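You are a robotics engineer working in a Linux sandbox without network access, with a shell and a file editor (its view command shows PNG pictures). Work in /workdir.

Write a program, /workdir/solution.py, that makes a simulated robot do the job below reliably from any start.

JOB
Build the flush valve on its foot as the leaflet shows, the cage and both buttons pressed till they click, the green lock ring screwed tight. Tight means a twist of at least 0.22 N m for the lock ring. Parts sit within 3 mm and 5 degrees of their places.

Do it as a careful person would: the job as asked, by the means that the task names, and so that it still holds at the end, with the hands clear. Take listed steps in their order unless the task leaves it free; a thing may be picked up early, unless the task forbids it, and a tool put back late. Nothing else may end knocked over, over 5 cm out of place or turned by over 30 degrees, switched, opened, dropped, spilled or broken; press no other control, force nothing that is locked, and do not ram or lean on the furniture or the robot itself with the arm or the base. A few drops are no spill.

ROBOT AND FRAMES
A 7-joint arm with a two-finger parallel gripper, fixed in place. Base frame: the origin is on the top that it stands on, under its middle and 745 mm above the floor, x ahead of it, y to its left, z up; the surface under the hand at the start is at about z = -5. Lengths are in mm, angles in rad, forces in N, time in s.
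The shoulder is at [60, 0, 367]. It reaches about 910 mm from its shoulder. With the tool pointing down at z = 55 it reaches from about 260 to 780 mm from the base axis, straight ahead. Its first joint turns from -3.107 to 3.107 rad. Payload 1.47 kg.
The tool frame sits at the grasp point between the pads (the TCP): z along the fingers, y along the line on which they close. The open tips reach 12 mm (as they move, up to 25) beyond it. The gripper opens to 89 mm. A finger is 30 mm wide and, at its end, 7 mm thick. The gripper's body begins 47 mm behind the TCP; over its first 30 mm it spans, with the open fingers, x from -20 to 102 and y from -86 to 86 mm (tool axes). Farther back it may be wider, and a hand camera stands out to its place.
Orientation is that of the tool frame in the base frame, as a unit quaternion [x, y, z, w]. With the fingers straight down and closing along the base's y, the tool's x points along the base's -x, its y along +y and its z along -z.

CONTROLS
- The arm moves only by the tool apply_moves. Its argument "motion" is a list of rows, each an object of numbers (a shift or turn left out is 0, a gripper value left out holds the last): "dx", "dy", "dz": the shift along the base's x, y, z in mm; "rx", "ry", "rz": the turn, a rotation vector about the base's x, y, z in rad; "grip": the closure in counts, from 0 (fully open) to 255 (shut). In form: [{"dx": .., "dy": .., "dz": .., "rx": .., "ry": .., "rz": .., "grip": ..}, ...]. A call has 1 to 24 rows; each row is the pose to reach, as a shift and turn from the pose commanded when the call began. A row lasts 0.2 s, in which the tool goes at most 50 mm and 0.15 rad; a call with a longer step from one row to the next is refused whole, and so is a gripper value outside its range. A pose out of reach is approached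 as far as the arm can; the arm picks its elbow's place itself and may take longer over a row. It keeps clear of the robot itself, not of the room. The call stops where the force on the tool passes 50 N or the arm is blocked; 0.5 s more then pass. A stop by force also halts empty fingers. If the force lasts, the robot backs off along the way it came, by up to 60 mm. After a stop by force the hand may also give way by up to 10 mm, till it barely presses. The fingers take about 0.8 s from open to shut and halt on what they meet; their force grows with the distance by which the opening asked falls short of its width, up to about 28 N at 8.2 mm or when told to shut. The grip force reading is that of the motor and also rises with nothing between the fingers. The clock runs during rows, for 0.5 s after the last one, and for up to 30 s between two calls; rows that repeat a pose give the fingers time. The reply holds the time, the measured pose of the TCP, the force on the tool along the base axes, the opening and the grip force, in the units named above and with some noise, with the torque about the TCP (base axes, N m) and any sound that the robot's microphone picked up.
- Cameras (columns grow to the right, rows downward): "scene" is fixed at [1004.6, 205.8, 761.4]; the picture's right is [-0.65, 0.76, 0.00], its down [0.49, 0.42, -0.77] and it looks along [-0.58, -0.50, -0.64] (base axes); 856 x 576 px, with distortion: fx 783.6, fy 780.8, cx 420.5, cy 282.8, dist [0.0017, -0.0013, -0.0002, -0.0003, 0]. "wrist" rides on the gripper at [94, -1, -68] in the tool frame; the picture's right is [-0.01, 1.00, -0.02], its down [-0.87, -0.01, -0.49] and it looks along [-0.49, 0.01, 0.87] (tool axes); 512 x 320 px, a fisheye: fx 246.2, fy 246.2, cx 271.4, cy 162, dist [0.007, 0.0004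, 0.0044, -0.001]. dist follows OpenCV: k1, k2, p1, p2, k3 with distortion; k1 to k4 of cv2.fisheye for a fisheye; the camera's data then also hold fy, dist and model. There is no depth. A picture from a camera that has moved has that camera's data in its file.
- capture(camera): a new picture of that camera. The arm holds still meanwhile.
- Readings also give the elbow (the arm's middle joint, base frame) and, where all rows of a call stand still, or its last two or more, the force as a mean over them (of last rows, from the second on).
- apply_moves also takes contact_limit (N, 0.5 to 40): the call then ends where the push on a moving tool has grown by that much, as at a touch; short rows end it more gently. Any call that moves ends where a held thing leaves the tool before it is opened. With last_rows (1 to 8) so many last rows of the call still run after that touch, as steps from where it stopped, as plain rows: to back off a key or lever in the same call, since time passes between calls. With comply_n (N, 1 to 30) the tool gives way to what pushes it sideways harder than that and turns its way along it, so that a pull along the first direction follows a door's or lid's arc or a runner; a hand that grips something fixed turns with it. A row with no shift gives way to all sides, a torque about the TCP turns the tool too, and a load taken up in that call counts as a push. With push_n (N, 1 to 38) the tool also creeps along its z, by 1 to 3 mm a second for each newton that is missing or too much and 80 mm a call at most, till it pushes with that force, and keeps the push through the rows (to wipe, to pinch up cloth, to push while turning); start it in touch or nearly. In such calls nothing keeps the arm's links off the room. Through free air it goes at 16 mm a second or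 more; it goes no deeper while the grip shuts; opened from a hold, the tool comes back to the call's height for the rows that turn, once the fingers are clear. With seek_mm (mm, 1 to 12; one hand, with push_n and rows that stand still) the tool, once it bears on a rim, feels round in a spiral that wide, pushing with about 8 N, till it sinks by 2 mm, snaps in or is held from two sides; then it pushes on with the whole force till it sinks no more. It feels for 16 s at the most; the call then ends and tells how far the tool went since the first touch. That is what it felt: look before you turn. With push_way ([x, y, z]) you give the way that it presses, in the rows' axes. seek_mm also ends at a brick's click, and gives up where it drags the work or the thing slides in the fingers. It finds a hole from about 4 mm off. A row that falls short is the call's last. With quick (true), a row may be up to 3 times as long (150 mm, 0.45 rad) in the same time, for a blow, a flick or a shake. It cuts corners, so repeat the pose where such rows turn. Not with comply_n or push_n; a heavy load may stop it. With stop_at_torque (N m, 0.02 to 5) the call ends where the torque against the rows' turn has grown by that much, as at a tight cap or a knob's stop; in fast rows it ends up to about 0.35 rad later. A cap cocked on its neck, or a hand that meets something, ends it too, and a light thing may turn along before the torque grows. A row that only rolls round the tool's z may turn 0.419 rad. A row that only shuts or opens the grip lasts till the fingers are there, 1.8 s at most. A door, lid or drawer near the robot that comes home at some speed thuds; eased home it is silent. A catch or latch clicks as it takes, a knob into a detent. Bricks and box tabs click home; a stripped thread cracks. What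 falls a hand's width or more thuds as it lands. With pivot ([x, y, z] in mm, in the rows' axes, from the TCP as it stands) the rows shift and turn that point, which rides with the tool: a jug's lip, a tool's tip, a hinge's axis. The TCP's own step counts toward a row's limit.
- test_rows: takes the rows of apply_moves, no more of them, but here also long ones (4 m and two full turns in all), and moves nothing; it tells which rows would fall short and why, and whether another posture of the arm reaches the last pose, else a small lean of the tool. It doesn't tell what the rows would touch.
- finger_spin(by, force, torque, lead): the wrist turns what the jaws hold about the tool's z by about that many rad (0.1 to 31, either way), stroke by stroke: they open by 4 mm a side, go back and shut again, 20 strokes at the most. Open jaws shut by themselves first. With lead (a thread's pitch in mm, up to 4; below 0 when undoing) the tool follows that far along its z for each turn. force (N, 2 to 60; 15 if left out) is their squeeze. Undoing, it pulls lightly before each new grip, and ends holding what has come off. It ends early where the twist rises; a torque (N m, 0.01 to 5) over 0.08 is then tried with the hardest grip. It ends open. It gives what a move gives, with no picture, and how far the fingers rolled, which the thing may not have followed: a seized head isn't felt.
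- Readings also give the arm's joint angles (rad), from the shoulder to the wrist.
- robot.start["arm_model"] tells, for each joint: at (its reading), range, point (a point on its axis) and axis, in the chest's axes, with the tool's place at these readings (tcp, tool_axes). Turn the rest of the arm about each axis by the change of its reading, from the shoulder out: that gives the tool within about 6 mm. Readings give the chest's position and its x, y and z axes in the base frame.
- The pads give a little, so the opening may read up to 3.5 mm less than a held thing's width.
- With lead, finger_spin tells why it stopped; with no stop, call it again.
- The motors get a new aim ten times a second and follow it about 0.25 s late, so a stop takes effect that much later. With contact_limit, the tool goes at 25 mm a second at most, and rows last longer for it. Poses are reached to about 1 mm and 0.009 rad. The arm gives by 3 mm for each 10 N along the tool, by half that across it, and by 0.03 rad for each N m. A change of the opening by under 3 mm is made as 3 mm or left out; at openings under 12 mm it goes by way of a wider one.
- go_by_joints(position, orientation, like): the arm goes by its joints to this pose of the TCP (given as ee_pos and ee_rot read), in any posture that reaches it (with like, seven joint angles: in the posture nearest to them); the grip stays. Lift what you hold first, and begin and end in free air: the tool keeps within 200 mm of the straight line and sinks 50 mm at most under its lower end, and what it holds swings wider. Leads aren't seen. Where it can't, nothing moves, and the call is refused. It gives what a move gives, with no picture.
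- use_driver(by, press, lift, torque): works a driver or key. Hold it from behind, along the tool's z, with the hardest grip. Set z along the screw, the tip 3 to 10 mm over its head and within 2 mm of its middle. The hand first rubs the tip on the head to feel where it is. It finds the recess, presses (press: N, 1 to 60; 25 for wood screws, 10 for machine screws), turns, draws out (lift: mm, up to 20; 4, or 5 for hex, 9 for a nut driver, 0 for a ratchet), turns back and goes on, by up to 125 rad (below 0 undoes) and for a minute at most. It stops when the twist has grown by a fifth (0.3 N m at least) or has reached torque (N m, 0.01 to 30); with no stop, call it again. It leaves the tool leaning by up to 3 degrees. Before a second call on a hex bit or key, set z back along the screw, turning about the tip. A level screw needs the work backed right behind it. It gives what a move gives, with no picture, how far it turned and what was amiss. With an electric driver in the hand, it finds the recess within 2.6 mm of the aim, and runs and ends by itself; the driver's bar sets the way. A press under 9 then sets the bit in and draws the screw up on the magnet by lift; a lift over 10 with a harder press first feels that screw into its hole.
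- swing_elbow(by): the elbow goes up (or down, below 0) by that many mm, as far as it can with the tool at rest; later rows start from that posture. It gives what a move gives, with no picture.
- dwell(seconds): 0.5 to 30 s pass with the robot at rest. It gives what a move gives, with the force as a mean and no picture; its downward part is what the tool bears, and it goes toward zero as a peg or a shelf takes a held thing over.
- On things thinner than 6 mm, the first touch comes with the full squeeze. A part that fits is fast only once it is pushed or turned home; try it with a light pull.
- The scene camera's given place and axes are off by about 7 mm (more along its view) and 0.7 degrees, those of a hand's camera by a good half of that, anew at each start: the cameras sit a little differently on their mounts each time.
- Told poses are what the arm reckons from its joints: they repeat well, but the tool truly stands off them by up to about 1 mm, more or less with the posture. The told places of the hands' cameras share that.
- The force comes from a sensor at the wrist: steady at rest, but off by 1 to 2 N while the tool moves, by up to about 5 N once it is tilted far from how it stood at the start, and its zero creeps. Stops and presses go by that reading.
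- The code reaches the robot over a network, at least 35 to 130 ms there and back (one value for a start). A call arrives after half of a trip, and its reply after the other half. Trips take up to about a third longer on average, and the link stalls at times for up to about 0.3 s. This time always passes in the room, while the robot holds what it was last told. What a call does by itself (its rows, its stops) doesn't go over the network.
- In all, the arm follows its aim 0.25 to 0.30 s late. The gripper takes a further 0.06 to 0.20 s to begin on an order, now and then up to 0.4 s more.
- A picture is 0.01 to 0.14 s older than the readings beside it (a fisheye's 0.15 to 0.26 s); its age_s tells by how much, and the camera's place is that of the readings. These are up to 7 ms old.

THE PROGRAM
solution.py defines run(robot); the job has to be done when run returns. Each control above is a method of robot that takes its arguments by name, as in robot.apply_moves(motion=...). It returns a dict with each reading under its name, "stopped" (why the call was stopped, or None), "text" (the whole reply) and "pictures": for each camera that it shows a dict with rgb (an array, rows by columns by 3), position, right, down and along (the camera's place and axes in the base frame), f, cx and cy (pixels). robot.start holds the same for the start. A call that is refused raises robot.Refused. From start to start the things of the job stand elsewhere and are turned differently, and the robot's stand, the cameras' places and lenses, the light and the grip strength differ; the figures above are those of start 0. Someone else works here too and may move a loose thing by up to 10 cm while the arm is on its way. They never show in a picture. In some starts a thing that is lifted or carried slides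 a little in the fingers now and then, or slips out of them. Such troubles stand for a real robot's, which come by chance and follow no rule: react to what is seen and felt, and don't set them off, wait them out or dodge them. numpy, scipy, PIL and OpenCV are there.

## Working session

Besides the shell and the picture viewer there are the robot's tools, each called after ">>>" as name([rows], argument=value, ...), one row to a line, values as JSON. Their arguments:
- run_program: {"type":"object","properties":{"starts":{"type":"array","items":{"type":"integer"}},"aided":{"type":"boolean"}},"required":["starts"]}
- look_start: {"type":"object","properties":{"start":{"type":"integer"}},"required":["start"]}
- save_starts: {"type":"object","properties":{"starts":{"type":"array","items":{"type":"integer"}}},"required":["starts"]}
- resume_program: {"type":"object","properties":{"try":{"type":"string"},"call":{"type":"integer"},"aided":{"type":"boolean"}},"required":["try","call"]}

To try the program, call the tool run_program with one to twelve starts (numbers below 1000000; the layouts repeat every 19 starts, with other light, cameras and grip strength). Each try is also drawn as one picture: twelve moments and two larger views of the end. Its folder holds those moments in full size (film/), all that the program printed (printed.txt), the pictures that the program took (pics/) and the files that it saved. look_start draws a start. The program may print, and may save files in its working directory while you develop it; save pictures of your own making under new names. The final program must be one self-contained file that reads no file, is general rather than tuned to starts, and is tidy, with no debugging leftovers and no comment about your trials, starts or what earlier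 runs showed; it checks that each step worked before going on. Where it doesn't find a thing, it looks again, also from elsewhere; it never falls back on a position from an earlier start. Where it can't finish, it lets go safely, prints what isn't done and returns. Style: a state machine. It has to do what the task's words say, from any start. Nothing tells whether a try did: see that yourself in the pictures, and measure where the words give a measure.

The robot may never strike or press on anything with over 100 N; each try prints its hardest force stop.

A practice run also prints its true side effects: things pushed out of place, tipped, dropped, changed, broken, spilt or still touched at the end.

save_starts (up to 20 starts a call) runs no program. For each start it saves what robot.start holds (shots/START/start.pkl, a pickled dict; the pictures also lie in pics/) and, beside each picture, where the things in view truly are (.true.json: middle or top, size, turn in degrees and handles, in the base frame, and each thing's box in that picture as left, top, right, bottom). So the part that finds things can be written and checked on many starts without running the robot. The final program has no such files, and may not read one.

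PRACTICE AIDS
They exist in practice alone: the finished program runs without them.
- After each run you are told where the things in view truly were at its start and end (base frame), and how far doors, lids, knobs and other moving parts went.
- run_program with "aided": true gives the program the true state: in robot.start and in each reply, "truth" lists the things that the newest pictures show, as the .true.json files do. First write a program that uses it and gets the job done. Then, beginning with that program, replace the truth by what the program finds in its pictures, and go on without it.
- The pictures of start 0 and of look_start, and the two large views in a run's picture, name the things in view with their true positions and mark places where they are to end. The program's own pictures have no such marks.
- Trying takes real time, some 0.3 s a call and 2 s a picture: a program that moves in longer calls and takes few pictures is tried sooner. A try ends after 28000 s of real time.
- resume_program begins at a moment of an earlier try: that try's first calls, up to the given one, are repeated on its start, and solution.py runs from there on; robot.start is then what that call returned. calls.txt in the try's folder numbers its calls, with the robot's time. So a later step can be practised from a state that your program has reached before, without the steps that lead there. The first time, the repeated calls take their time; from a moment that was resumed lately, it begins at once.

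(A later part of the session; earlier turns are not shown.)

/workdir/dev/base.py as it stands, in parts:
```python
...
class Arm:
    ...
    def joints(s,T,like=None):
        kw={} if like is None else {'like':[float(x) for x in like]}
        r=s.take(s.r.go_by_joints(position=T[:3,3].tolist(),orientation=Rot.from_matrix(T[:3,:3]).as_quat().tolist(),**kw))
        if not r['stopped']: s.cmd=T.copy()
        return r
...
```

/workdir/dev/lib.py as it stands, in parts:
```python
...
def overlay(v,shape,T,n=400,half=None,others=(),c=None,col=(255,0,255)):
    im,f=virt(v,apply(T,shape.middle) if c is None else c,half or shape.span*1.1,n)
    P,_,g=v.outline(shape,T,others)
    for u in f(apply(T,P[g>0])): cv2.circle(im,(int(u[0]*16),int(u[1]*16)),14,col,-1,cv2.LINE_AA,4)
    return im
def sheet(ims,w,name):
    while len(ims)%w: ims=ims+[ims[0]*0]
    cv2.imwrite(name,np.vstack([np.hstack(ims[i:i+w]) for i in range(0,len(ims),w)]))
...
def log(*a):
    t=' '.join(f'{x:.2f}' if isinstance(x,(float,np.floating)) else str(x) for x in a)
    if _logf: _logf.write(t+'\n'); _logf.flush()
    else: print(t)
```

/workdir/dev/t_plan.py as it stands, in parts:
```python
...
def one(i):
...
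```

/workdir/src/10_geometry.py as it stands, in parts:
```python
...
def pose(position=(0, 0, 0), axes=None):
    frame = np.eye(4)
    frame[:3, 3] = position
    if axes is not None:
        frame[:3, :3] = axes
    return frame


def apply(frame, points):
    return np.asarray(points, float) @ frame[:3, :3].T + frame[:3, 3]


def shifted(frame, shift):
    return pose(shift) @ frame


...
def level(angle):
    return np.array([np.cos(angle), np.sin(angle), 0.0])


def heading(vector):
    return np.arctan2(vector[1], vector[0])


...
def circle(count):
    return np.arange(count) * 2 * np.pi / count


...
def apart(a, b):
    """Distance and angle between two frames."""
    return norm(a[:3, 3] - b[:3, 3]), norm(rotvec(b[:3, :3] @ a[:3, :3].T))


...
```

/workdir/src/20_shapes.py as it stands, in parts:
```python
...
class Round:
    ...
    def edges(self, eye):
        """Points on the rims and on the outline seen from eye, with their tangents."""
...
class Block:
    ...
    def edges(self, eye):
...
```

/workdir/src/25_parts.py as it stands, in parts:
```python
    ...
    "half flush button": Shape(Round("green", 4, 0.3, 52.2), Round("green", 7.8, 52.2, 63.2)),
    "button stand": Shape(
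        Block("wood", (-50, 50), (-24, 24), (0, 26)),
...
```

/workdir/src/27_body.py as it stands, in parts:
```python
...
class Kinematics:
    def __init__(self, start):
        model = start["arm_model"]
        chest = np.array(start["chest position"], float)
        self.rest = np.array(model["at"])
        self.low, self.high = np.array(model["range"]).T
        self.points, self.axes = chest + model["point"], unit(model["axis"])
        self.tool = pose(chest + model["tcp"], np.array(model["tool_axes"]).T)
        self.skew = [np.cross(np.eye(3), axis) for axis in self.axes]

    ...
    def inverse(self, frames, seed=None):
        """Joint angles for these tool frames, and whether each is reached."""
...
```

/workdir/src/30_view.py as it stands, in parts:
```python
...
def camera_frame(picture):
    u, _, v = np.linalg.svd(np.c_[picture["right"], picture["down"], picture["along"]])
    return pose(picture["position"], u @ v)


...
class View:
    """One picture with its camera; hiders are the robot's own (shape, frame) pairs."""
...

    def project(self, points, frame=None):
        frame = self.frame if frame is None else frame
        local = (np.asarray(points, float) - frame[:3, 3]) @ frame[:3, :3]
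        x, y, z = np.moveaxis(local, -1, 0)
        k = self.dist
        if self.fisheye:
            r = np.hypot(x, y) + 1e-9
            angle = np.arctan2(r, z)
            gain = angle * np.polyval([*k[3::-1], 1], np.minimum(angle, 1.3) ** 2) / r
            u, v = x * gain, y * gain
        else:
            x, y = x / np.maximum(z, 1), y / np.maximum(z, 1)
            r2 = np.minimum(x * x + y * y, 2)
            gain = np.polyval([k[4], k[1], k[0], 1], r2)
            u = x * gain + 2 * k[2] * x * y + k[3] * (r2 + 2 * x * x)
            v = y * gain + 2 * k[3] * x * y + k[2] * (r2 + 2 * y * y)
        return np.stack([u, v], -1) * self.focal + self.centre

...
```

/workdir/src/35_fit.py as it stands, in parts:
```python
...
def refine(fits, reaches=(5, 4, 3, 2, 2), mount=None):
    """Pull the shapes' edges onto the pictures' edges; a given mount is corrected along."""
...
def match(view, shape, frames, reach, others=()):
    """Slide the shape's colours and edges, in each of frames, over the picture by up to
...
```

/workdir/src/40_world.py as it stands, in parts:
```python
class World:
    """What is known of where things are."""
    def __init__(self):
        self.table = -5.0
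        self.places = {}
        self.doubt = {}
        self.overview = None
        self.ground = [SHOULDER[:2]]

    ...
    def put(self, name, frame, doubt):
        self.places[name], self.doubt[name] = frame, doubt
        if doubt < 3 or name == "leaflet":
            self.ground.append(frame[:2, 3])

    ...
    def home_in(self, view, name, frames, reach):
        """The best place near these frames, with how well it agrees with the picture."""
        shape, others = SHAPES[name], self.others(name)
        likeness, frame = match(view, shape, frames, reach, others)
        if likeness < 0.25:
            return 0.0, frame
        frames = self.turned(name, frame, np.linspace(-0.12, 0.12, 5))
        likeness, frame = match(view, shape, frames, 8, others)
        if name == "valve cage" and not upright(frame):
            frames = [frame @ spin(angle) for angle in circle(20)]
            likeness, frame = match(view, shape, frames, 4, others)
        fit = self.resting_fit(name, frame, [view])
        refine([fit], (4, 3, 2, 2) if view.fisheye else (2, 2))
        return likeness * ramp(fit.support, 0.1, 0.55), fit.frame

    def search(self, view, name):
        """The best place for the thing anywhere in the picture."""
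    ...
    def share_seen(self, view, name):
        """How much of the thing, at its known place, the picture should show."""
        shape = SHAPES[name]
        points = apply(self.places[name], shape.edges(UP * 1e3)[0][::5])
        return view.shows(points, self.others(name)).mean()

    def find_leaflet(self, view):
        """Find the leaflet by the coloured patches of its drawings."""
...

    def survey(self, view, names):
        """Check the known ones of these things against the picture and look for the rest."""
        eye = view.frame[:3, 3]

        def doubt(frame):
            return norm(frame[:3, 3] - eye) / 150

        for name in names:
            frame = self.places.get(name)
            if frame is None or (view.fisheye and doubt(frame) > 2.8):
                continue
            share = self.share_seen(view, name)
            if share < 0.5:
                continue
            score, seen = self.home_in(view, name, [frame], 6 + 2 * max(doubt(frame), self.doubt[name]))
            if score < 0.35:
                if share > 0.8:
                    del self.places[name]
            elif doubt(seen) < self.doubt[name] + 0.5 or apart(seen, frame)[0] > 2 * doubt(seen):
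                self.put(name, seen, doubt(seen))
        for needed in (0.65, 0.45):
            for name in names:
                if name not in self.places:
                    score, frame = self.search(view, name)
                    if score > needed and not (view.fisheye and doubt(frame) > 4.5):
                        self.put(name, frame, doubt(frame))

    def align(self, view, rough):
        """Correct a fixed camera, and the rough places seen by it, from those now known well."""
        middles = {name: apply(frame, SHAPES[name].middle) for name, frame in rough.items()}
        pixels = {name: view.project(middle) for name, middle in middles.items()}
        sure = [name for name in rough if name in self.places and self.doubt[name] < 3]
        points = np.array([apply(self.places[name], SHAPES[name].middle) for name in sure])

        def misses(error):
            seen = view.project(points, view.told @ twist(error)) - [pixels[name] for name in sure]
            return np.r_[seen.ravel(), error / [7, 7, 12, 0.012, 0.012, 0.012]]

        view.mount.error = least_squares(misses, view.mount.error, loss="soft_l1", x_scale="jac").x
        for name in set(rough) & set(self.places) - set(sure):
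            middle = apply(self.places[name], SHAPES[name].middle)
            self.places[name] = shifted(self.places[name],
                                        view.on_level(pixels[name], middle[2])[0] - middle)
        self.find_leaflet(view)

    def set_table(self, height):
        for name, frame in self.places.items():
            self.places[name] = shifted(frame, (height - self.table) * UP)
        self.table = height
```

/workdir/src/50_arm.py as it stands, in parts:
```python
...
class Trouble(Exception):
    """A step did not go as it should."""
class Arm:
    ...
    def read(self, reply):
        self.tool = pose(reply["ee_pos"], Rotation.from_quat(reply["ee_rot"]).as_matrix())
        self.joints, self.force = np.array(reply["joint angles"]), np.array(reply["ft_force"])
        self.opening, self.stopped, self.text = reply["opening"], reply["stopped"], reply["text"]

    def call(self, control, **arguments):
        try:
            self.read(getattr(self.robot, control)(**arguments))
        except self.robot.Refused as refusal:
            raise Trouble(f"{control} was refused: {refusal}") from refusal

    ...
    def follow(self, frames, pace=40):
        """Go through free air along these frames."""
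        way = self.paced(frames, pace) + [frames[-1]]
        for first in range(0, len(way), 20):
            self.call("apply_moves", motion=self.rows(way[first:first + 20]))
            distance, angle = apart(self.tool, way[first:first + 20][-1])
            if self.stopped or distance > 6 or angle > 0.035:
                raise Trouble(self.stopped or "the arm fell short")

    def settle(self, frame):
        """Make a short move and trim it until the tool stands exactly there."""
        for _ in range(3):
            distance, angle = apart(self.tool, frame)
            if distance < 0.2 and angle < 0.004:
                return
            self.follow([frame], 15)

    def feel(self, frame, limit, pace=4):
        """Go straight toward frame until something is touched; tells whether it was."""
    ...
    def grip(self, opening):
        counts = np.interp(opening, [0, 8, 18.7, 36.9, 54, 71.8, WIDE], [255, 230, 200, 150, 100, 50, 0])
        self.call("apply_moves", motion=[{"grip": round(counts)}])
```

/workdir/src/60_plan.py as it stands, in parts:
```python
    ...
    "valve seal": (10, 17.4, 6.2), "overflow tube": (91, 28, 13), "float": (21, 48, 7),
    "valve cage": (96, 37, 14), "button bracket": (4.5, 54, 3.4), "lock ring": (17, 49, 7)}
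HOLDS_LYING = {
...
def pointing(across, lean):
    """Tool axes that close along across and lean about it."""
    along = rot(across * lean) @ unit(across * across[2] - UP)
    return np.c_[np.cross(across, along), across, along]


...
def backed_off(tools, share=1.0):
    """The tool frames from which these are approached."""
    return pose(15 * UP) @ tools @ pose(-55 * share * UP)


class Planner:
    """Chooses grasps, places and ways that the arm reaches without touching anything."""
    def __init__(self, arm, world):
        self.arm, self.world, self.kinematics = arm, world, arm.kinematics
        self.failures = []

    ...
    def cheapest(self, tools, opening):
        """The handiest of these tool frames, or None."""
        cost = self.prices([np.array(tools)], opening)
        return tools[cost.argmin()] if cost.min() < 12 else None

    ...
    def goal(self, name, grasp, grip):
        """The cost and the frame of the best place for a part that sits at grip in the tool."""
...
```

```bash
cd /workdir && cat > src/70_job.py <<'E'
# ------------------------------------------------------------------- the job

class Job:
    """The state machine: each state is a method that returns the next one."""

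    def __init__(self, robot):
        self.arm, self.world = Arm(robot), World()
        self.planner = Planner(self.arm, self.world)
        self.to_do = list(SEATS)
        self.troubles = Counter()
        self.grasp = self.grip = self.goal = None

    @property
    def part(self):
        return self.to_do[0]

    @property
    def loose(self):
        return [name for name in LOOKS if name in self.to_do or name == "button stand"]

    def run(self, state=None):
        state = state or self.find_foot
        while state:
            log("==", state.__name__, self.to_do[:1], self)  #DBG
            try:
                state = state()
            except Trouble as trouble:
                print(f"{state.__name__}: {trouble}")
                log("TROUBLE", trouble)  #DBG
                self.troubles[len(self.to_do)] += 1
                state = self.recover if self.troubles[len(self.to_do)] < 3 else None

    # ---- helpers

    def travel(self, tool):
        load = None
        if self.grip is not None:
            load = apply(self.grip, SHAPES[self.part].edges(UP * 1e3)[0][::9])
        self.arm.follow(self.planner.way(tool, load))

    def overlook(self, names):
        self.world.overview = self.arm.view("scene")
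        self.world.survey(self.world.overview, names)

    def viewpoint(self, point, distance, leans=(0,), turns=circle(12)):
        """A handy tool frame from which the wrist camera sees that point."""
        tools = [pose(point, pointing(level(turn), lean)) @ pose([-25, 0, -distance])
                 for turn in turns for lean in leans]
        return self.planner.cheapest(tools, self.arm.opening)

    def lookout(self, turn, reach=330, lean=0.0):
        place = self.world.places.get("foot", self.arm.tool)[:3, 3]
        angle = np.clip(heading(place - SHOULDER) + turn, -2, 2)
        return pose(SHOULDER + reach * level(angle), pointing(level(angle - np.pi / 2), lean))

    def unwind(self):
        """Rise clear of everything and take up the arm's plain posture."""
        arm = self.arm
        arm.follow([shifted(arm.tool, max(0, 390 - arm.tool[2, 3]) * UP)])
        tool = shifted(self.lookout(0), 25 * UP)
        arm.call("go_by_joints", position=tool[:3, 3].tolist(),
                 orientation=Rotation.from_matrix(tool[:3, :3]).as_quat().tolist(),
                 like=arm.kinematics.inverse(tool)[0][0].tolist())

    def check_hold(self):
        if not self.grasp.width - 5 < self.arm.opening < self.grasp.width + 3:
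            raise Trouble(f"the {self.part} is not in the fingers as planned")

    # ---- states

    def find_foot(self):
        world = self.world
        world.overview = self.arm.view("scene", self.arm.robot.start)
        world.find_leaflet(world.overview)
        world.survey(world.overview, list(LOOKS))
        self.unwind()
        return self.calibrate

    def calibrate(self):
        """Measure the foot, the table's height and both cameras' mounts from several sides."""
        arm, world = self.arm, self.world
        rough, views = dict(world.places), []
        world.doubt = dict.fromkeys(rough, 25)
        outward = heading(rough["foot"][:3, 3] - SHOULDER) - np.pi / 2
        for distance, turn, lean in ((190, 0, 0), (105, -1.9, 0), (105, -0.9, 0.4), (105, 0, -0.35),
                                     (105, 0.9, 0.4), (105, 1.9, 0)):
            tool = self.viewpoint(apply(world.places["foot"], 30 * UP), distance, [lean],
                                  outward + turn + np.array([-0.3, 0, 0.3]))
            if tool is None:
                continue
            self.travel(tool)
            views.append(arm.view("wrist"))
            if len(views) == 1:
                world.survey(views[0], ["foot"])
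                if world.doubt.get("foot", np.inf) > 3:
                    raise Trouble("the foot is not where it seemed to be")
                world.align(world.overview, rough)
                world.doubt.update({name: 8 for name in rough if name != "foot"})
            fit = Fit(SHAPES["foot"], world.places["foot"], views, [9, 9, 5, 0, 0, 0.2],
                      others=world.others("foot"))
            refine([fit], mount=arm.mounts["wrist"])
            world.set_table(fit.frame[2, 3])
            world.put("foot", fit.frame, 0.5)
            log("foot", fit.frame[:3, 3], np.degrees(heading(fit.frame[:3, 0])), fit.support, arm.mounts["wrist"].error * [1, 1, 1, 57, 57, 57])  #DBG
        for view in views:
            world.track(view, self.loose)
        world.align(world.overview, rough)
        log("scene", arm.mounts["scene"].error * [1, 1, 1, 57, 57, 57])  #DBG
        return self.locate

    def locate(self):
        self.overlook(self.loose)
        for turn, lean in itertools.product((0.9, -0.9, 0, 1.6, -1.6), (0, 0.7)):
            if self.part in self.world.places:
                return self.approach
            self.travel(self.lookout(turn, 330 + 100 * lean, lean))
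            self.world.survey(self.arm.view("wrist"), self.loose)
            self.overlook(self.loose)
        raise Trouble(f"the {self.part} is nowhere to be seen")

    def approach(self):
        """Hover over the part until a close look confirms the planned grasp."""
        arm, world = self.arm, self.world
        self.grasp = self.planner.grasp(self.part)
        for _ in range(4):
            self.travel(backed_off(self.grasp.tool))
            arm.grip(self.grasp.opening)
            world.track(arm.view("wrist"), self.loose)
            if self.part not in world.places:
                raise Trouble(f"the {self.part} is no longer there")
            self.grasp = self.planner.grasp(self.part)
            distance, angle = apart(arm.tool, backed_off(self.grasp.tool))
            if distance < 12 and angle < 0.2 and world.doubt[self.part] < 2:
                return self.pick
        raise Trouble(f"the {self.part} cannot be made out")

    def pick(self):
        arm, world, grasp = self.arm, self.world, self.grasp
        arm.follow([backed_off(grasp.tool)])
        arm.grip(grasp.opening)
        if arm.feel(backed_off(grasp.tool, 0), 6) or arm.feel(grasp.tool, 6):
            if apart(arm.tool, grasp.tool)[0] > 3:
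                self.planner.failures.append(grasp.tool)
                raise Trouble("the fingers met something")
            arm.follow([shifted(arm.tool, 0.7 * UP)])
        arm.grip(0)
        self.grip = inv(arm.tool) @ world.places.pop(self.part)
        log("picked", arm.opening, self.grip[:3, 3], self.grip[:3, 2])  #DBG
        arm.follow([backed_off(grasp.tool, 0), backed_off(grasp.tool)], 20)
        self.check_hold()
        return self.carry

    def carry(self):
        _, self.goal = self.planner.goal(self.part, self.grasp, self.grip)
        home, entry = SEATS[self.part]
        rise = entry - home + 12 if self.grasp.use == "mount" else 45
        self.travel(shifted(self.goal @ inv(self.grip), rise * UP))
        self.check_hold()
        return self.insert if self.grasp.use == "mount" else self.set_down

    def look_in_hand(self):
        arm = self.arm
        view = arm.view("wrist")
        for slack in ([3, 1, 3, 0.02, 0.1, 0.02], [3, 1, 0.3, 0.003, 0.005, 0.05]):
            fit = Fit(SHAPES[self.part], arm.tool @ self.grip, [view], slack, arm.tool[:3, :3], self.world.others())
            refine([fit])
            log("in hand", fit.moved * [1, 1, 1, 57, 57, 57], fit.support)  #DBG
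        self.grip = inv(arm.tool) @ fit.frame
        foot = Fit(SHAPES["foot"], self.world.places["foot"], [view], [3, 3, 0, 0, 0, 0], arm.tool[:3, :3], self.world.others("foot") + [(fit.shape, fit.frame)])  #DBG
        refine([foot])  #DBG
        log("foot seen", foot.moved[:3], foot.support)  #DBG

    def let_go(self):
        arm = self.arm
        self.world.put(self.part, arm.tool @ self.grip, 2)
        self.grip = None
        arm.grip(arm.opening + 12)
        arm.follow([backed_off(arm.tool, 0), backed_off(arm.tool)], 20)

    def set_down(self):
        arm = self.arm
        self.look_in_hand()
        tool = self.goal @ inv(self.grip)
        arm.follow([shifted(tool, 15 * UP)])
        arm.feel(shifted(tool, -5 * UP), 3, 2)
        log("down", arm.tool[:3, 3] - tool[:3, 3])  #DBG
        self.let_go()
        self.world.put(self.part, self.goal, 2.5)
        return self.approach

    def insert(self):
        arm = self.arm
        self.look_in_hand()
        home, entry = SEATS[self.part]
        tool = self.goal @ inv(self.grip)
        short = entry - home + 2
        for offset in [0 * UP] + [r * level(a) for r, n in ((1, 6), (2, 10)) for a in circle(n)]:
            arm.settle(shifted(tool, offset + (short + 2) * UP))
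            arm.feel(shifted(tool, offset - 4 * UP), 4, 3)
            short = arm.tool[2, 3] - tool[2, 3]
            log("peck", offset, arm.tool[:3, 3] - tool[:3, 3], arm.force)  #DBG
            if short < {"valve cage": 7, "lock ring": 18}.get(self.part, 12 if self.part in SOCKETS else 2.5):
                return self.fasten
            arm.follow([shifted(arm.tool, 2 * UP)])
        raise Trouble(f"the {self.part} does not go in")

    def fasten(self):
        arm = self.arm
        if self.part == "valve cage" or self.part in SOCKETS:
            for force in (10, 20, 30, 38):
                arm.call("apply_moves", motion=[{}] * 8, push_n=force, push_way=[0, 0, -1])
                log("push", force, (arm.tool @ self.grip)[:3, 3] - self.goal[:3, 3], arm.force)  #DBG
                if "click" in arm.text:
                    break
        if self.part == "lock ring":
            arm.call("finger_spin", by=31, force=20, torque=0.35, lead=3)
            log("spin", (arm.tool @ self.grip)[:3, 3] - self.goal[:3, 3], arm.force)  #DBG
        self.let_go()
        return self.verify

    def verify(self):
        fit = Fit(SHAPES[self.part], self.goal, [self.arm.view("wrist")], [0.5, 0.5, 5, 0, 0, 0],
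                  others=self.world.others(self.part))
        refine([fit])
        log("verify", fit.moved[:3], fit.support)  #DBG
        self.world.put(self.part, self.goal, 0.5)
        self.to_do.pop(0)
        return self.locate if self.to_do else None

    def recover(self):
        arm = self.arm
        self.grip = None
        arm.grip(min(WIDE, arm.opening + 15))
        arm.follow([backed_off(arm.tool)], 20)
        return self.locate


def run(robot):
    Job(robot).run()
E
python3 - <<'E'
p='/workdir/src/40_world.py'; s=open(p).read()
a=s.index('    def survey'); b=s.index('    def align')
s=s[:a]+'''    def track(self, view, names):
        """Check the known ones of these things against the picture."""
        for name in [name for name in names if name in self.places]:
            frame = self.places[name]
            doubt, share = view.doubt(frame), self.share_seen(view, name)
            if share < 0.45 or (view.fisheye and doubt > 2.8):
                continue
            score, seen = self.home_in(view, name, [frame], 6 + 1.5 * max(doubt, self.doubt[name]))
            log("track", "w" if view.fisheye else "s", name, "share", share, "score", score, "at", apply(seen, SHAPES[name].middle), "moved", apart(seen, frame)[0])  #DBG
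            if score < 0.35:
                if share > 0.75:
                    del self.places[name]
            elif doubt < self.doubt[name] + 0.5 or apart(seen, frame)[0] > 2 * doubt:
                self.put(name, seen, doubt)

    def survey(self, view, names):
        """Track these things and look for those whose place is unknown."""
        self.track(view, names)
        for needed in (0.65, 0.45):
            for name in names:
                if name not in self.places:
                    score, frame = self.search(view, name)
                    if score > needed and not (view.fisheye and view.doubt(frame) > 4.5):
                        log("found", "w" if view.fisheye else "s", name, score, apply(frame, SHAPES[name].middle))  #DBG
                        self.put(name, frame, view.doubt(frame))

'''+s[b:]
open(p,'w').write(s)
p='/workdir/src/30_view.py'; s=open(p).read()
s=s.replace('''    def project(self''','''    def doubt(self, frame):
        """How far off, in mm, a place may be that was measured in this picture."""
        return norm(frame[:3, 3] - self.frame[:3, 3]) / 150

    def project(self''')
open(p,'w').write(s)
E
cat > dev/trace.py <<'E'
"""dev harness: logging, saved views, snapshots for resume"""
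import lib,pickle,os,re,time,traceback
from lib import *
class Tap:
    def __init__(s,r): s.r=r; s.start=r.start; s.Refused=r.Refused; s.n=0; s.truth={}
    def __getattr__(s,k):
        def f(**kw):
            r=getattr(s.r,k)(**kw); s.n+=1
            for t in r.get('truth') or []: s.truth[t['name']]=t
            if k not in('capture',):
                extra=[l for l in r['text'].split('\n') if not re.match(r'(clock|ee_pos|ee_rot|ft_force|ft_torque|opening|gripper_force|joint angles|elbow|chest|joints allow)',l)]
                extra=' / '.join(extra).replace("the force on the tool changed by as much as was asked; the commanded pose now lies on the row's line, as far along as the tool got",'TOUCH')
                a={x:y for x,y in kw.items() if x not in('motion','position','orientation','like')}
                if 'motion' in kw: a['n']=len(kw['motion']); a.update({x:y for x,y in kw['motion'][-1].items() if x=='grip'})
                lib.log('   #',s.n,k[:5],a,r.get('clock'),r.get('ee_pos'),'F',r.get('ft_force'),'o',r.get('opening'),extra)
            return r
        return f
def run(robot,resume=None,hook=None):
    lib._logf=open('log.txt','w'); tap=Tap(robot); job=Job(tap); olog=lib.log; os.makedirs('snap',exist_ok=True); os.makedirs('views',exist_ok=True)
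    def state(): return dict(job={k:(tuple(v) if k=='grasp' and v else v) for k,v in vars(job).items() if k not in('arm','world','planner')},world={k:v for k,v in vars(job.world).items() if k!='overview'},mounts={k:m.error for k,m in job.arm.mounts.items()},failures=job.planner.failures,arm={k:v for k,v in vars(job.arm).items() if k not in('robot','kinematics','mounts')})
    def lg(*a):
        if a[0]=='==':
            pickle.dump(dict(state(),state=a[1]),open(f'snap/{tap.n}.pkl','wb')); a=(*a[:-1],'call',tap.n,'cpu',round(time.process_time()))
        olog(*a)
    lib.log=lg
    oinit=View.__init__; cnt=[0]
    def vinit(s,picture,mount,hiders=()):
        oinit(s,picture,mount,hiders); pickle.dump(dict(state(),pic=picture,truth=dict(tap.truth)),open(f'views/{tap.n}.pkl','wb')); olog('   view',tap.n,'wrist' if s.fisheye else 'scene')
    View.__init__=vinit
    st=None
    if resume:
        d=pickle.load(open(resume,'rb')); vars(job).update(d['job']); vars(job.world).update(d['world']); job.planner.failures=d['failures']
        if job.grasp: job.grasp=Grasp(*job.grasp)
        for k,e in d['mounts'].items(): job.arm.mounts[k].error=e
        tap.n=int(os.path.basename(resume)[:-4]); job.world.overview=job.arm.view('scene'); st=getattr(job,d['state'])
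    try:
        if hook: hook(job,st)
        elif st: job.find_foot=st; job.run()
        else: job.run()
    except Exception: olog(traceback.format_exc()); raise
    finally: pickle.dump(state(),open('end.pkl','wb'))
def start_for_resume(robot,i):
    """robot.start after a resume may lack the arm model or readings"""
    s=dict(robot.dwell(seconds=.5)); s['arm_model']=pickle.load(open(f'/workdir/shots/{i%19}/start.pkl','rb'))['arm_model']; robot.start=s
E
mv dev/trace.py dev/harness.py
cat > solution.py <<'E'
import sys; sys.path.insert(0,'/workdir/dev')
from harness import run
E
cp solution.py dev/sol_dev.py
```

```text
(no output)
```

>>> run_program(starts=[14])

```text
start 14: the program ran to its end; ended at 210 s after 147 calls; force stops 0; side effects: fv seal is still touched; picture: runs/008_start14/film.png
truly, at the start (base frame, mm): valve seal middle [391.0, -375.0, 3.0], turned 17.0 degrees; overflow tube middle [578.0, -213.0, 48.0], turned -82.0 degrees; float middle [96.0, -452.0, 9.0], turned -68.0 degrees; button bracket middle [299.0, -107.0, 5.0], turned 129.0 degrees; valve cage middle [100.0, -370.0, 22.0], turned -80.0 degrees; lock ring middle [435.0, -135.0, 7.0], turned 9.0 degrees; full flush button middle [477.0, -437.0, 3.0], turned -26.0 degrees; half flush button middle [456.0, -258.0, 1.0], turned -34.0 degrees; button stand middle [550.0, -302.0, 8.0], turned 171.0 degrees; leaflet middle [299.0, -597.0, 128.0], turned -178.0 degrees
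truly, at the end (base frame, mm): valve seal middle [243.0, -306.0, 76.0], turned -9.0 degrees; overflow tube middle [578.0, -213.0, 48.0], turned -82.0 degrees; float middle [96.0, -452.0, 9.0], turned -68.0 degrees; button bracket middle [299.0, -107.0, 5.0], turned 129.0 degrees; valve cage middle [100.0, -370.0, 22.0], turned -80.0 degrees; lock ring middle [435.0, -135.0, 7.0], turned 9.0 degrees; full flush button middle [477.0, -437.0, 3.0], turned -26.0 degrees; half flush button middle [456.0, -258.0, 1.0], turned -34.0 degrees; leaflet middle [299.0, -597.0, 128.0], turned -178.0 degrees; button stand middle [550.0, -302.0, 8.0], turned 171.0 degrees
approach: the valve seal cannot be made out
pick: the valve seal is not in the fingers as planned
insert: the valve seal does not go in
```

```bash
cd /workdir && cut -c1-190 runs/008_start14/log.txt | grep -v -E "track . (over|float|butt|valve cage|lock|half|full)" | head -190
```

```text
== find_foot ['valve seal'] call 0 cpu 0
   view 0 scene
found s foot 0.85 [ 237.47 -310.04   30.85]
found s valve seal 0.94 [ 386.9  -379.69    2.5 ]
found s float 0.97 [  92.69 -457.58    9.  ]
found s lock ring 0.96 [ 431.22 -142.23    6.9 ]
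found s valve cage 0.90 [  97.78 -375.59   21.51]
found s overflow tube 0.94 [ 572.75 -217.55   47.25]
found s button bracket 0.91 [ 296.32 -114.57    5.  ]
found s half flush button 0.91 [ 451.63 -262.67    1.51]
found s full flush button 0.94 [ 471.33 -440.26    3.26]
found s button stand 0.88 [ 543.95 -305.45    8.15]
   # 1 apply {'n': 6} 15.30 [454.8, -254.7, 390.0] F [-0.5, 0.0, 0.2] o 88.80 
   # 2 go_by {} 19.00 [223.9, -286.5, 391.9] F [0.2, 0.2, 0.5] o 88.80 
== calibrate ['valve seal'] call 2 cpu 14
way 0 spare 24.75 q [-1.05 -0.28  0.    2.69 -0.    0.74  0.  ]
   # 3 apply {'n': 8} 21.30 [224.9, -287.8, 215.0] F [0.2, -0.2, 0.3] o 88.80 
   view 4 wrist
track w foot share 0.96 score 0.48 at [ 244.55 -308.74   30.85] moved 7.20
foot [ 244.56 -308.3   -10.38] -87.66 0.65 [ 0.2   2.97 -6.45 -0.23  0.02  0.01]
way 0 spare 45.00 q [-0.96  0.09 -0.    2.64 -0.    0.41  1.69]
   # 5 apply {'n': 18} 26.00 [266.8, -297.3, 124.5] F [0.2, 0.3, 0.6] o 88.80 
   view 6 wrist
foot [ 242.13 -306.34  -12.81] -87.80 0.45 [-0.35  2.66 -1.61 -0.4   0.26  0.17]
way 0 spare 45.00 q [-0.71  0.14 -0.02  2.66 -0.93  0.51  2.38]
   # 7 apply {'n': 9} 28.60 [282.6, -256.7, 104.7] F [0.2, -0.1, 0.2] o 88.80 
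   view 8 wrist
foot [ 240.17 -303.95   -6.84] -87.33 0.63 [ 2.52  8.2  -3.66 -0.36 -0.06 -0.3 ]
way 0 spare 26.83 q [-1.09  0.26  0.    2.31  0.11  0.91  0.18]
   # 9 apply {'n': 15} 32.50 [242.6, -315.6, 129.8] F [-0.2, 0.6, 0.6] o 88.80 
   view 10 wrist
foot [ 239.82 -304.13   -6.35] -87.45 0.62 [ 2.37  7.24 -4.63 -0.63 -0.01 -0.2 ]
way 0 spare 22.61 q [-1.35  0.1   0.01  2.68  0.93  0.51 -2.35]
   # 11 apply {'n': 19} 37.30 [176.7, -313.5, 111.5] F [0.1, 0.0, 0.0] o 88.80 
   view 12 wrist
foot [ 239.61 -303.72   -6.6 ] -86.66 0.62 [ 2.49  7.31 -4.5  -0.61  0.27 -0.95]
way 0 spare 23.00 q [-1.09  0.09  0.    2.62 -0.    0.43 -2.24]
   # 13 apply {'n': 13} 40.80 [229.3, -327.3, 128.3] F [-0.1, 0.4, 0.4] o 88.80 
   view 14 wrist
foot [ 239.74 -303.83   -6.51] -86.82 0.62 [ 1.98  7.17 -4.44 -0.63  0.33 -0.76]
track w valve seal share 0.91 score 0.90 at [ 396.25 -374.67    0.99] moved 4.70
track w valve seal share 1.00 score 0.98 at [ 395.74 -374.21    0.99] moved 0.69
track w valve seal share 1.00 score 0.98 at [ 395.55 -374.11    0.99] moved 0.21
scene [ 10.7    2.17 -41.62  -0.36  -0.64  -0.62]
== locate ['valve seal'] call 14 cpu 17
   view 15 scene
track s valve seal share 1.00 score 0.96 at [ 402.82 -371.84    0.99] moved 7.62
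== approach ['valve seal'] call 15 cpu 17
grasp valve seal mount 17.40 cost 0.33 2.72 z [ 0.  0. -1.] x [0.26 0.97 0.  ]
way 0 spare 30.61 q [-0.84  0.51  0.    2.11  0.    0.52 -2.15]
   # 16 apply {'n': 8} 46.60 [396.1, -373.7, 91.5] F [0.1, 0.3, 0.4] o 88.80 
   # 17 apply {'n': 1, 'grip': 160} 48.00 [395.7, -373.1, 92.0] F [0.1, 0.3, 0.3] o 33.60 mean force: [0.06, 0.27, 0.3]
   view 18 wrist
track w valve seal share 1.00 score 0.99 at [ 391.39 -375.95    0.99] moved 4.55
grasp valve seal mount 17.40 cost 0.20 2.75 z [ 0.  0. -1.] x [0.5  0.87 0.  ]
way 0 spare 37.84 q [-0.85  0.5   0.    2.12  0.    0.52 -1.9 ]
   # 19 apply {'n': 6} 50.80 [391.2, -376.3, 92.7] F [-0.2, -0.3, 0.4] o 33.60 
   # 20 apply {'n': 1, 'grip': 160} 51.60 [391.2, -376.3, 92.6] F [-0.2, -0.3, 0.5] o 33.60 mean force: [-0.21, -0.3, 0.47]
   view 21 wrist
track w valve seal share 1.00 score 0.99 at [ 391.22 -376.27    0.99] moved 0.36
grasp valve seal mount 17.40 cost 0.17 2.70 z [ 0.  0. -1.] x [0.71 0.71 0.  ]
way 0 spare 39.68 q [-0.85  0.5   0.    2.12  0.    0.52 -1.63]
   # 22 apply {'n': 6} 54.50 [391.2, -376.2, 93.6] F [0.1, 0.1, 0.2] o 33.60 
   # 23 apply {'n': 1, 'grip': 160} 55.40 [391.1, -376.1, 93.5] F [0.0, 0.1, 0.1] o 33.60 mean force: [0.03, 0.09, 0.14]
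   view 24 wrist
track w valve seal share 1.00 score 0.99 at [ 390.83 -375.88    0.99] moved 0.55
grasp valve seal mount 17.40 cost 0.15 2.65 z [ 0.  0. -1.] x [0.87 0.5  0.  ]
way 0 spare 41.49 q [-0.85  0.5   0.    2.12  0.    0.52 -1.37]
   # 25 apply {'n': 6} 58.40 [391.1, -376.4, 92.7] F [0.3, 0.3, 0.1] o 33.60 
   # 26 apply {'n': 1, 'grip': 160} 59.30 [391.0, -376.3, 92.6] F [0.3, 0.3, 0.2] o 33.60 mean force: [0.24, 0.27, 0.12]
   view 27 wrist
track w valve seal share 1.00 score 0.99 at [ 390.34 -375.65    0.99] moved 0.54
grasp valve seal mount 17.40 cost 0.13 2.62 z [ 0.  0. -1.] x [0.97 0.26 0.  ]
TROUBLE the valve seal cannot be made out
== recover ['valve seal'] call 27 cpu 21
   # 28 apply {'n': 1, 'grip': 116} 61.40 [391.0, -376.4, 92.6] F [0.3, 0.2, 0.3] o 48.30 mean force: [0.25, 0.27, 0.13]
   # 29 apply {'n': 7} 63.50 [390.8, -376.4, 162.5] F [0.0, 0.0, 0.1] o 48.30 
== locate ['valve seal'] call 29 cpu 21
   view 30 scene
track s valve seal share 1.00 score 0.97 at [ 402.79 -371.83    0.99] moved 13.03
== approach ['valve seal'] call 30 cpu 22
grasp valve seal mount 17.40 cost 0.17 2.66 z [ 0.  0. -1.] x [0.87 0.5  0.  ]
way 0 spare 45.00 q [-0.85  0.5   0.    2.12  0.    0.52 -1.37]
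   # 31 apply {'n': 5} 66.50 [390.1, -375.4, 92.5] F [0.1, 0.1, 0.1] o 48.30 
   # 32 apply {'n': 1, 'grip': 160} 67.70 [390.1, -375.4, 92.5] F [0.2, 0.2, 0.2] o 33.60 mean force: [0.11, 0.14, 0.07]
   view 33 wrist
track w valve seal share 1.00 score 0.97 at [ 390.34 -375.7     0.99] moved 0.05
grasp valve seal mount 17.40 cost 0.12 2.59 z [ 0.  0. -1.] x [0.97 0.26 0.  ]
way 0 spare 42.35 q [-0.85  0.5   0.    2.12  0.    0.52 -1.11]
   # 34 apply {'n': 6} 70.50 [390.6, -376.0, 93.2] F [0.4, 0.0, 0.1] o 33.60 
   # 35 apply {'n': 1, 'grip': 160} 71.40 [390.6, -376.0, 93.2] F [0.3, -0.1, 0.0] o 33.60 mean force: [0.35, -0.06, 0.07]
   view 36 wrist
track w valve seal share 1.00 score 0.97 at [ 390.34 -375.32    0.99] moved 0.38
grasp valve seal mount 17.40 cost 0.11 2.58 z [ 0.  0. -1.] x [1. 0. 0.]
way 0 spare 43.08 q [-0.85  0.5   0.    2.12  0.    0.52 -0.85]
   # 37 apply {'n': 6} 74.10 [390.8, -375.5, 92.8] F [0.1, -0.1, 0.5] o 33.60 
   # 38 apply {'n': 1, 'grip': 160} 75.00 [390.8, -375.4, 92.7] F [0.1, -0.1, 0.5] o 33.60 mean force: [0.11, -0.17, 0.51]
   view 39 wrist
track w valve seal share 1.00 score 0.98 at [ 390.25 -375.17    0.99] moved 0.17
grasp valve seal mount 17.40 cost 0.08 2.53 z [ 0.  0. -1.] x [1. 0. 0.]
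== pick ['valve seal'] call 39 cpu 25
   # 40 apply {'n': 2} 77.20 [389.5, -375.1, 92.9] F [0.0, 0.1, 0.4] o 33.60 
   # 41 apply {'n': 1, 'grip': 160} 78.00 [389.6, -375.2, 92.9] F [0.1, 0.2, 0.3] o 33.60 mean force: [0.03, 0.12, 0.29]
   # 42 apply {'contact_limit': 6, 'n': 16} 81.90 [390.7, -375.0, 38.1] F [-0.1, 0.0, 0.2] o 33.60 
   # 43 apply {'contact_limit': 6, 'n': 6} 83.70 [390.4, -375.2, 22.4] F [0.0, 0.1, 0.3] o 33.60 
   # 44 apply {'n': 1, 'grip': 255} 85.00 [390.4, -375.2, 22.4] F [0.0, 0.1, 0.4] o 0.00 mean force: [0.01, 0.08, 0.31]
picked 0.00 [-0.09  0.03 28.91] [-0. -0. -1.]
   # 45 apply {'n': 7} 87.10 [390.5, -375.6, 92.5] F [-0.1, -0.3, 0.0] o 0.00 
TROUBLE the valve seal is not in the fingers as planned
== recover ['valve seal'] call 45 cpu 25
   # 46 apply {'n': 1, 'grip': 210} 88.40 [390.4, -375.7, 92.4] F [-0.2, -0.2, 0.0] o 16.00 mean force: [-0.14, -0.23, 0.0]
   # 47 apply {'n': 7} 90.40 [389.9, -375.8, 163.2] F [-0.3, 0.2, 0.0] o 16.00 
== locate ['valve seal'] call 47 cpu 25
   view 48 scene
found s valve seal 0.97 [ 363.93 -411.05    0.99]
== approach ['valve seal'] call 48 cpu 25
grasp valve seal mount 17.40 cost 0.12 2.56 z [ 0.  0. -1.] x [ 0.97 -0.26  0.  ]
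way 0 spare 36.93 q [-0.93  0.53  0.    2.07  0.    0.54 -0.67]
   # 49 apply {'n': 6} 93.70 [364.2, -410.9, 92.8] F [0.3, -0.2, 0.1] o 16.00 
   # 50 apply {'n': 1, 'grip': 160} 95.00 [364.1, -410.9, 92.9] F [0.3, -0.1, 0.2] o 32.80 mean force: [0.36, -0.18, 0.2]
   view 51 wrist
track w valve seal share 1.00 score 0.97 at [ 351.32 -412.61    0.99] moved 12.70
grasp valve seal mount 17.40 cost 0.05 2.47 z [ 0.  0. -1.] x [ 0.97 -0.26  0.  ]
way 0 spare 43.47 q [-0.96  0.51  0.    2.1   0.    0.53 -0.69]
   # 52 apply {'n': 4} 97.30 [351.0, -412.5, 92.6] F [-0.3, 0.0, 0.0] o 32.80 
   # 53 apply {'n': 1, 'grip': 160} 98.20 [350.9, -412.6, 92.5] F [-0.1, 0.1, 0.2] o 32.80 mean force: [-0.19, 0.08, 0.11]
   view 54 wrist
track w valve seal share 1.00 score 0.96 at [ 351.51 -412.33    0.99] moved 0.33
grasp valve seal mount 17.40 cost 0.04 2.47 z [ 0.  0. -1.] x [ 0.97 -0.26  0.  ]
== pick ['valve seal'] call 54 cpu 27
   # 55 apply {'n': 2} 100.10 [351.9, -412.2, 92.5] F [-0.4, -0.3, 0.3] o 32.80 
   # 56 apply {'n': 1, 'grip': 160} 100.90 [351.9, -412.2, 92.4] F [-0.3, -0.3, 0.2] o 32.80 mean force: [-0.39, -0.28, 0.19]
   # 57 apply {'contact_limit': 6, 'n': 16} 104.80 [351.4, -412.3, 38.1] F [-0.2, 0.0, 0.3] o 32.80 
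   # 58 apply {'contact_limit': 6, 'n': 6} 106.70 [351.3, -412.4, 23.2] F [0.2, 0.4, 0.3] o 32.80 
   # 59 apply {'n': 1, 'grip': 255} 108.00 [351.4, -412.5, 23.3] F [0.2, 0.4, 0.5] o 18.10 mean force: [0.19, 0.36, 0.43]
picked 18.10 [ 0.07 -0.13 29.81] [-0. -0. -1.]
   # 60 apply {'n': 7} 110.00 [351.8, -412.5, 92.0] F [-0.3, -0.3, 0.2] o 18.10 
== carry ['valve seal'] call 60 cpu 27
way 110 spare 2.00 q [-1.04  0.13  0.    2.67  0.    0.34 -0.57]
   # 61 apply {'n': 8} 112.30 [239.5, -303.6, 107.7] F [0.1, -0.2, 0.1] o 18.10 
== insert ['valve seal'] call 61 cpu 27
   view 62 wrist
in hand [ 2.41  0.91 -3.66 -0.03  1.05  0.  ] 0.63
in hand [ 0.17  0.74 -0.11  0.    0.04 -0.01] 0.44
foot seen [-0.86  0.43 -0.  ] 0.55
   # 63 apply {'n': 4} 114.00 [239.6, -303.6, 99.1] F [-0.3, 0.0, 0.1] o 18.10 
   # 64 apply {'n': 2} 115.10 [240.0, -302.7, 99.0] F [-0.1, 0.0, 0.0] o 18.10 
   # 65 apply {'n': 2} 116.10 [239.2, -303.5, 99.0] F [-0.1, 0.3, 0.1] o 18.10 
   # 66 apply {'contact_limit': 4, 'n': 18} 117.80 [239.4, -303.9, 93.1] F [0.4, 0.0, 0.8] o 18.10 stopped in row 5: TOUCH
peck [0. 0. 0.] [-0.4  -0.66 37.91] [0.4 0.  0.8]
   # 67 apply {'n': 2} 118.80 [239.5, -303.8, 95.2] F [-0.1, -0.1, 0.2] o 18.10 
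   # 68 apply {'n': 2} 119.90 [241.1, -303.1, 95.1] F [-0.2, -0.1, 0.6] o 18.10 
   # 69 apply {'n': 2} 121.00 [241.0, -303.1, 95.1] F [0.0, -0.1, 0.5] o 18.10 
   # 70 apply {'n': 2} 122.00 [240.8, -302.8, 94.8] F [-0.5, -0.1, 0.2] o 18.10 
   # 71 apply {'contact_limit': 4, 'n': 17} 123.30 [240.7, -302.7, 93.7] F [-0.3, 0.1, 0.3] o 18.10 stopped in row 3: TOUCH
peck [1. 0. 0.] [ 0.9   0.54 38.51] [-0.3  0.1  0.3]
   # 72 apply {'n': 2} 124.40 [240.4, -302.9, 95.6] F [0.1, 0.1, -0.1] o 18.10 
   # 73 apply {'n': 2} 125.50 [240.4, -303.0, 95.5] F [0.1, 0.2, -0.1] o 18.10 
   # 74 apply {'n': 2} 126.60 [240.7, -301.5, 95.5] F [-0.2, 0.0, 0.2] o 18.10 
   # 75 apply {'n': 2} 127.60 [240.4, -302.9, 96.6] F [-0.1, 0.0, 0.5] o 18.10 
   # 76 apply {'contact_limit': 4, 'n': 18} 129.10 [240.2, -302.9, 93.3] F [0.0, -0.2, 0.4] o 18.10 stopped in row 4: TOUCH
peck [0.5  0.87 0.  ] [ 0.4   0.34 38.11] [ 0.  -0.2  0.4]
   # 77 apply {'n': 2} 130.20 [240.2, -302.8, 95.5] F [0.0, 0.5, -0.1] o 18.10 
   # 78 apply {'n': 2} 131.20 [239.5, -302.3, 95.1] F [0.1, 0.3, -0.1] o 18.10 
   # 79 apply {'n': 2} 132.30 [239.0, -302.8, 95.2] F [0.2, 0.6, 0.0] o 18.10 
   # 80 apply {'n': 2} 133.40 [239.1, -302.5, 95.2] F [0.0, 0.1, -0.1] o 18.10 
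   # 81 apply {'contact_limit': 4, 'n': 17} 134.80 [239.4, -302.5, 92.6] F [-0.3, -1.6, -0.9] o 18.10 stopped in row 4: TOUCH
peck [-0.5   0.87  0.  ] [-0.4   0.74 37.41] [-0.3 -1.6 -0.9]
   # 82 apply {'n': 2} 135.90 [239.5, -302.2, 95.0] F [0.3, -0.1, 0.1] o 18.10 
   # 83 apply {'n': 2} 136.90 [238.7, -302.8, 95.0] F [0.1, 0.1, -0.1] o 18.10 
   # 84 apply {'n': 2} 138.00 [238.8, -303.0, 94.1] F [-0.2, 0.0, 0.1] o 18.10 
   # 85 apply {'n': 2} 139.10 [238.0, -303.7, 95.0] F [0.0, 0.2, 0.1] o 18.10 
   # 86 apply {'contact_limit': 4, 'n': 17} 140.70 [238.9, -303.7, 90.4] F [0.4, -1.0, -1.5] o 18.10 stopped in row 5: TOUCH
peck [-1.  0.  0.] [-0.9  -0.46 35.21] [ 0.4 -1.  -1.5]
   # 87 apply {'n': 2} 141.80 [238.7, -303.5, 91.9] F [-0.3, -0.2, -3.1] o 18.10 
   # 88 apply {'n': 2} 142.80 [239.5, -303.8, 92.9] F [-0.6, 1.3, -1.5] o 18.10 
   # 89 apply {'n': 2} 143.90 [239.5, -304.0, 93.0] F [-0.5, 1.1, -1.4] o 18.10 
   # 90 apply {'n': 2} 145.00 [239.1, -304.4, 92.9] F [1.1, 1.2, 0.2] o 18.10 
   # 91 apply {'contact_limit': 4, 'n': 16} 146.00 [239.0, -304.4, 92.9] F [0.1, 0.3, 0.6] o 18.10 stopped in row 2: TOUCH
peck [-0.5  -0.87  0.  ] [-0.8  -1.16 37.71] [0.1 0.3 0.6]
   # 92 apply {'n': 2} 147.10 [238.9, -304.5, 95.1] F [-0.3, 0.3, -0.1] o 18.10 
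   # 93 apply {'n': 2} 148.30 [240.5, -304.4, 95.0] F [-0.4, 0.4, 0.0] o 18.10 
   # 94 apply {'n': 2} 149.50 [240.3, -304.2, 94.8] F [-0.1, 0.2, 0.0] o 18.10 
   # 95 apply {'n': 2} 150.60 [240.4, -304.0, 94.8] F [-0.4, 0.1, 0.1] o 18.10 
   # 96 apply {'contact_limit': 4, 'n': 17} 151.90 [240.1, -303.7, 93.3] F [-0.1, -0.3, 0.0] o 18.10 stopped in row 3: TOUCH
peck [ 0.5  -0.87  0.  ] [ 0.3  -0.46 38.11] [-0.1 -0.3  0. ]
   # 97 apply {'n': 2} 153.00 [240.2, -303.8, 95.3] F [0.1, 0.2, -0.1] o 18.10 
   # 98 apply {'n': 2} 154.00 [241.7, -303.7, 95.0] F [-0.2, -0.1, -0.1] o 18.10 
   # 99 apply {'n': 2} 155.10 [241.9, -302.7, 95.8] F [-0.4, -0.3, -0.4] o 18.10 
   # 100 apply {'n': 2} 156.20 [241.5, -303.4, 95.6] F [0.0, 0.0, -0.1] o 18.10 
```

```bash
cd /workdir && grep peck runs/008_start14/log.txt; cat >> dev/lib.py <<'E'
class _Fake:
    def __init__(s,st): s.start=st
def restore(run,n,mounts=None):
    """arm, world, view, job-dict as they were when view n was taken"""
    run=glob.glob(f'/workdir/runs/{run}')[0]; d=pickle.load(open(f'{run}/views/{n}.pkl','rb'))
    a=Arm(_Fake(load(0)[0])); vars(a).update(d['arm']); w=World(); vars(w).update(d['world'])
    for k,e in d['mounts'].items(): a.mounts[k].error=e
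    if mounts: a.mounts=mounts
    c='wrist' if d['pic'].get('model')=='fisheye' else 'scene'
    return a,w,a.view(c,{'pictures':{c:d['pic']}}),d
E
cd dev; cat > /tmp/a.py <<'E'
from lib import *
R='008_start14'
a,w,_,_=restore(R,15); ims=[]
for n in (4,6,8,10,12,14):
    v=restore(R,n,a.mounts)[2]; ims.append(overlay(v,SHAPES['foot'],w.places['foot'],500,85))
sheet(ims,3,'../v/a.png')
E
PYTHONPATH=. python3 /tmp/a.py
```

```text
peck [0. 0. 0.] [-0.4  -0.66 37.91] [0.4 0.  0.8]
peck [1. 0. 0.] [ 0.9   0.54 38.51] [-0.3  0.1  0.3]
peck [0.5  0.87 0.  ] [ 0.4   0.34 38.11] [ 0.  -0.2  0.4]
peck [-0.5   0.87  0.  ] [-0.4   0.74 37.41] [-0.3 -1.6 -0.9]
peck [-1.  0.  0.] [-0.9  -0.46 35.21] [ 0.4 -1.  -1.5]
peck [-0.5  -0.87  0.  ] [-0.8  -1.16 37.71] [0.1 0.3 0.6]
peck [ 0.5  -0.87  0.  ] [ 0.3  -0.46 38.11] [-0.1 -0.3  0. ]
peck [2. 0. 0.] [ 1.7   0.04 39.91] [0.1 0.1 0. ]
peck [1.62 1.18 0.  ] [ 0.6   0.34 38.51] [-0.6  0.6  0.6]
peck [0.62 1.9  0.  ] [ 0.7   1.24 38.61] [ 0.  -0.4  0.2]
peck [-0.62  1.9   0.  ] [-0.5   0.84 37.71] [-1.  -2.  -0.2]
peck [-1.62  1.18  0.  ] [-1.6   0.44 35.51] [ 1.  -1.1 -3.6]
peck [-2.  0.  0.] [-1.5  -0.16 36.11] [ 3.  -1.4 -3.1]
peck [-1.62 -1.18  0.  ] [-1.   -1.06 37.81] [-0.1 -0.4  0.6]
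peck [-0.62 -1.9   0.  ] [-0.6  -1.76 38.51] [0.1 0.4 0. ]
peck [ 0.62 -1.9   0.  ] [ 0.5  -1.36 38.61] [-0.2  0.3  0.4]
peck [ 1.62 -1.18  0.  ] [ 1.   -0.56 38.81] [-0.5  0.  -0.3]Traceback (most recent call last):
  File "/tmp/a.py", line 1, in <module>
    from lib import *
  File "/workdir/dev/lib.py", line 2, in <module>
    for _f in sorted(glob.glob('/workdir/src/*.py')): exec(compile(open(_f).read(),_f,'exec'))
                                                      ~~~~^^^^^^^^^^^^^^^^^^^^^^^^^^^^^^^^^^^^
  File "/workdir/src/10_geometry.py", line 5, in <module>
    import cv2
ModuleNotFoundError: No module named 'cv2'
```

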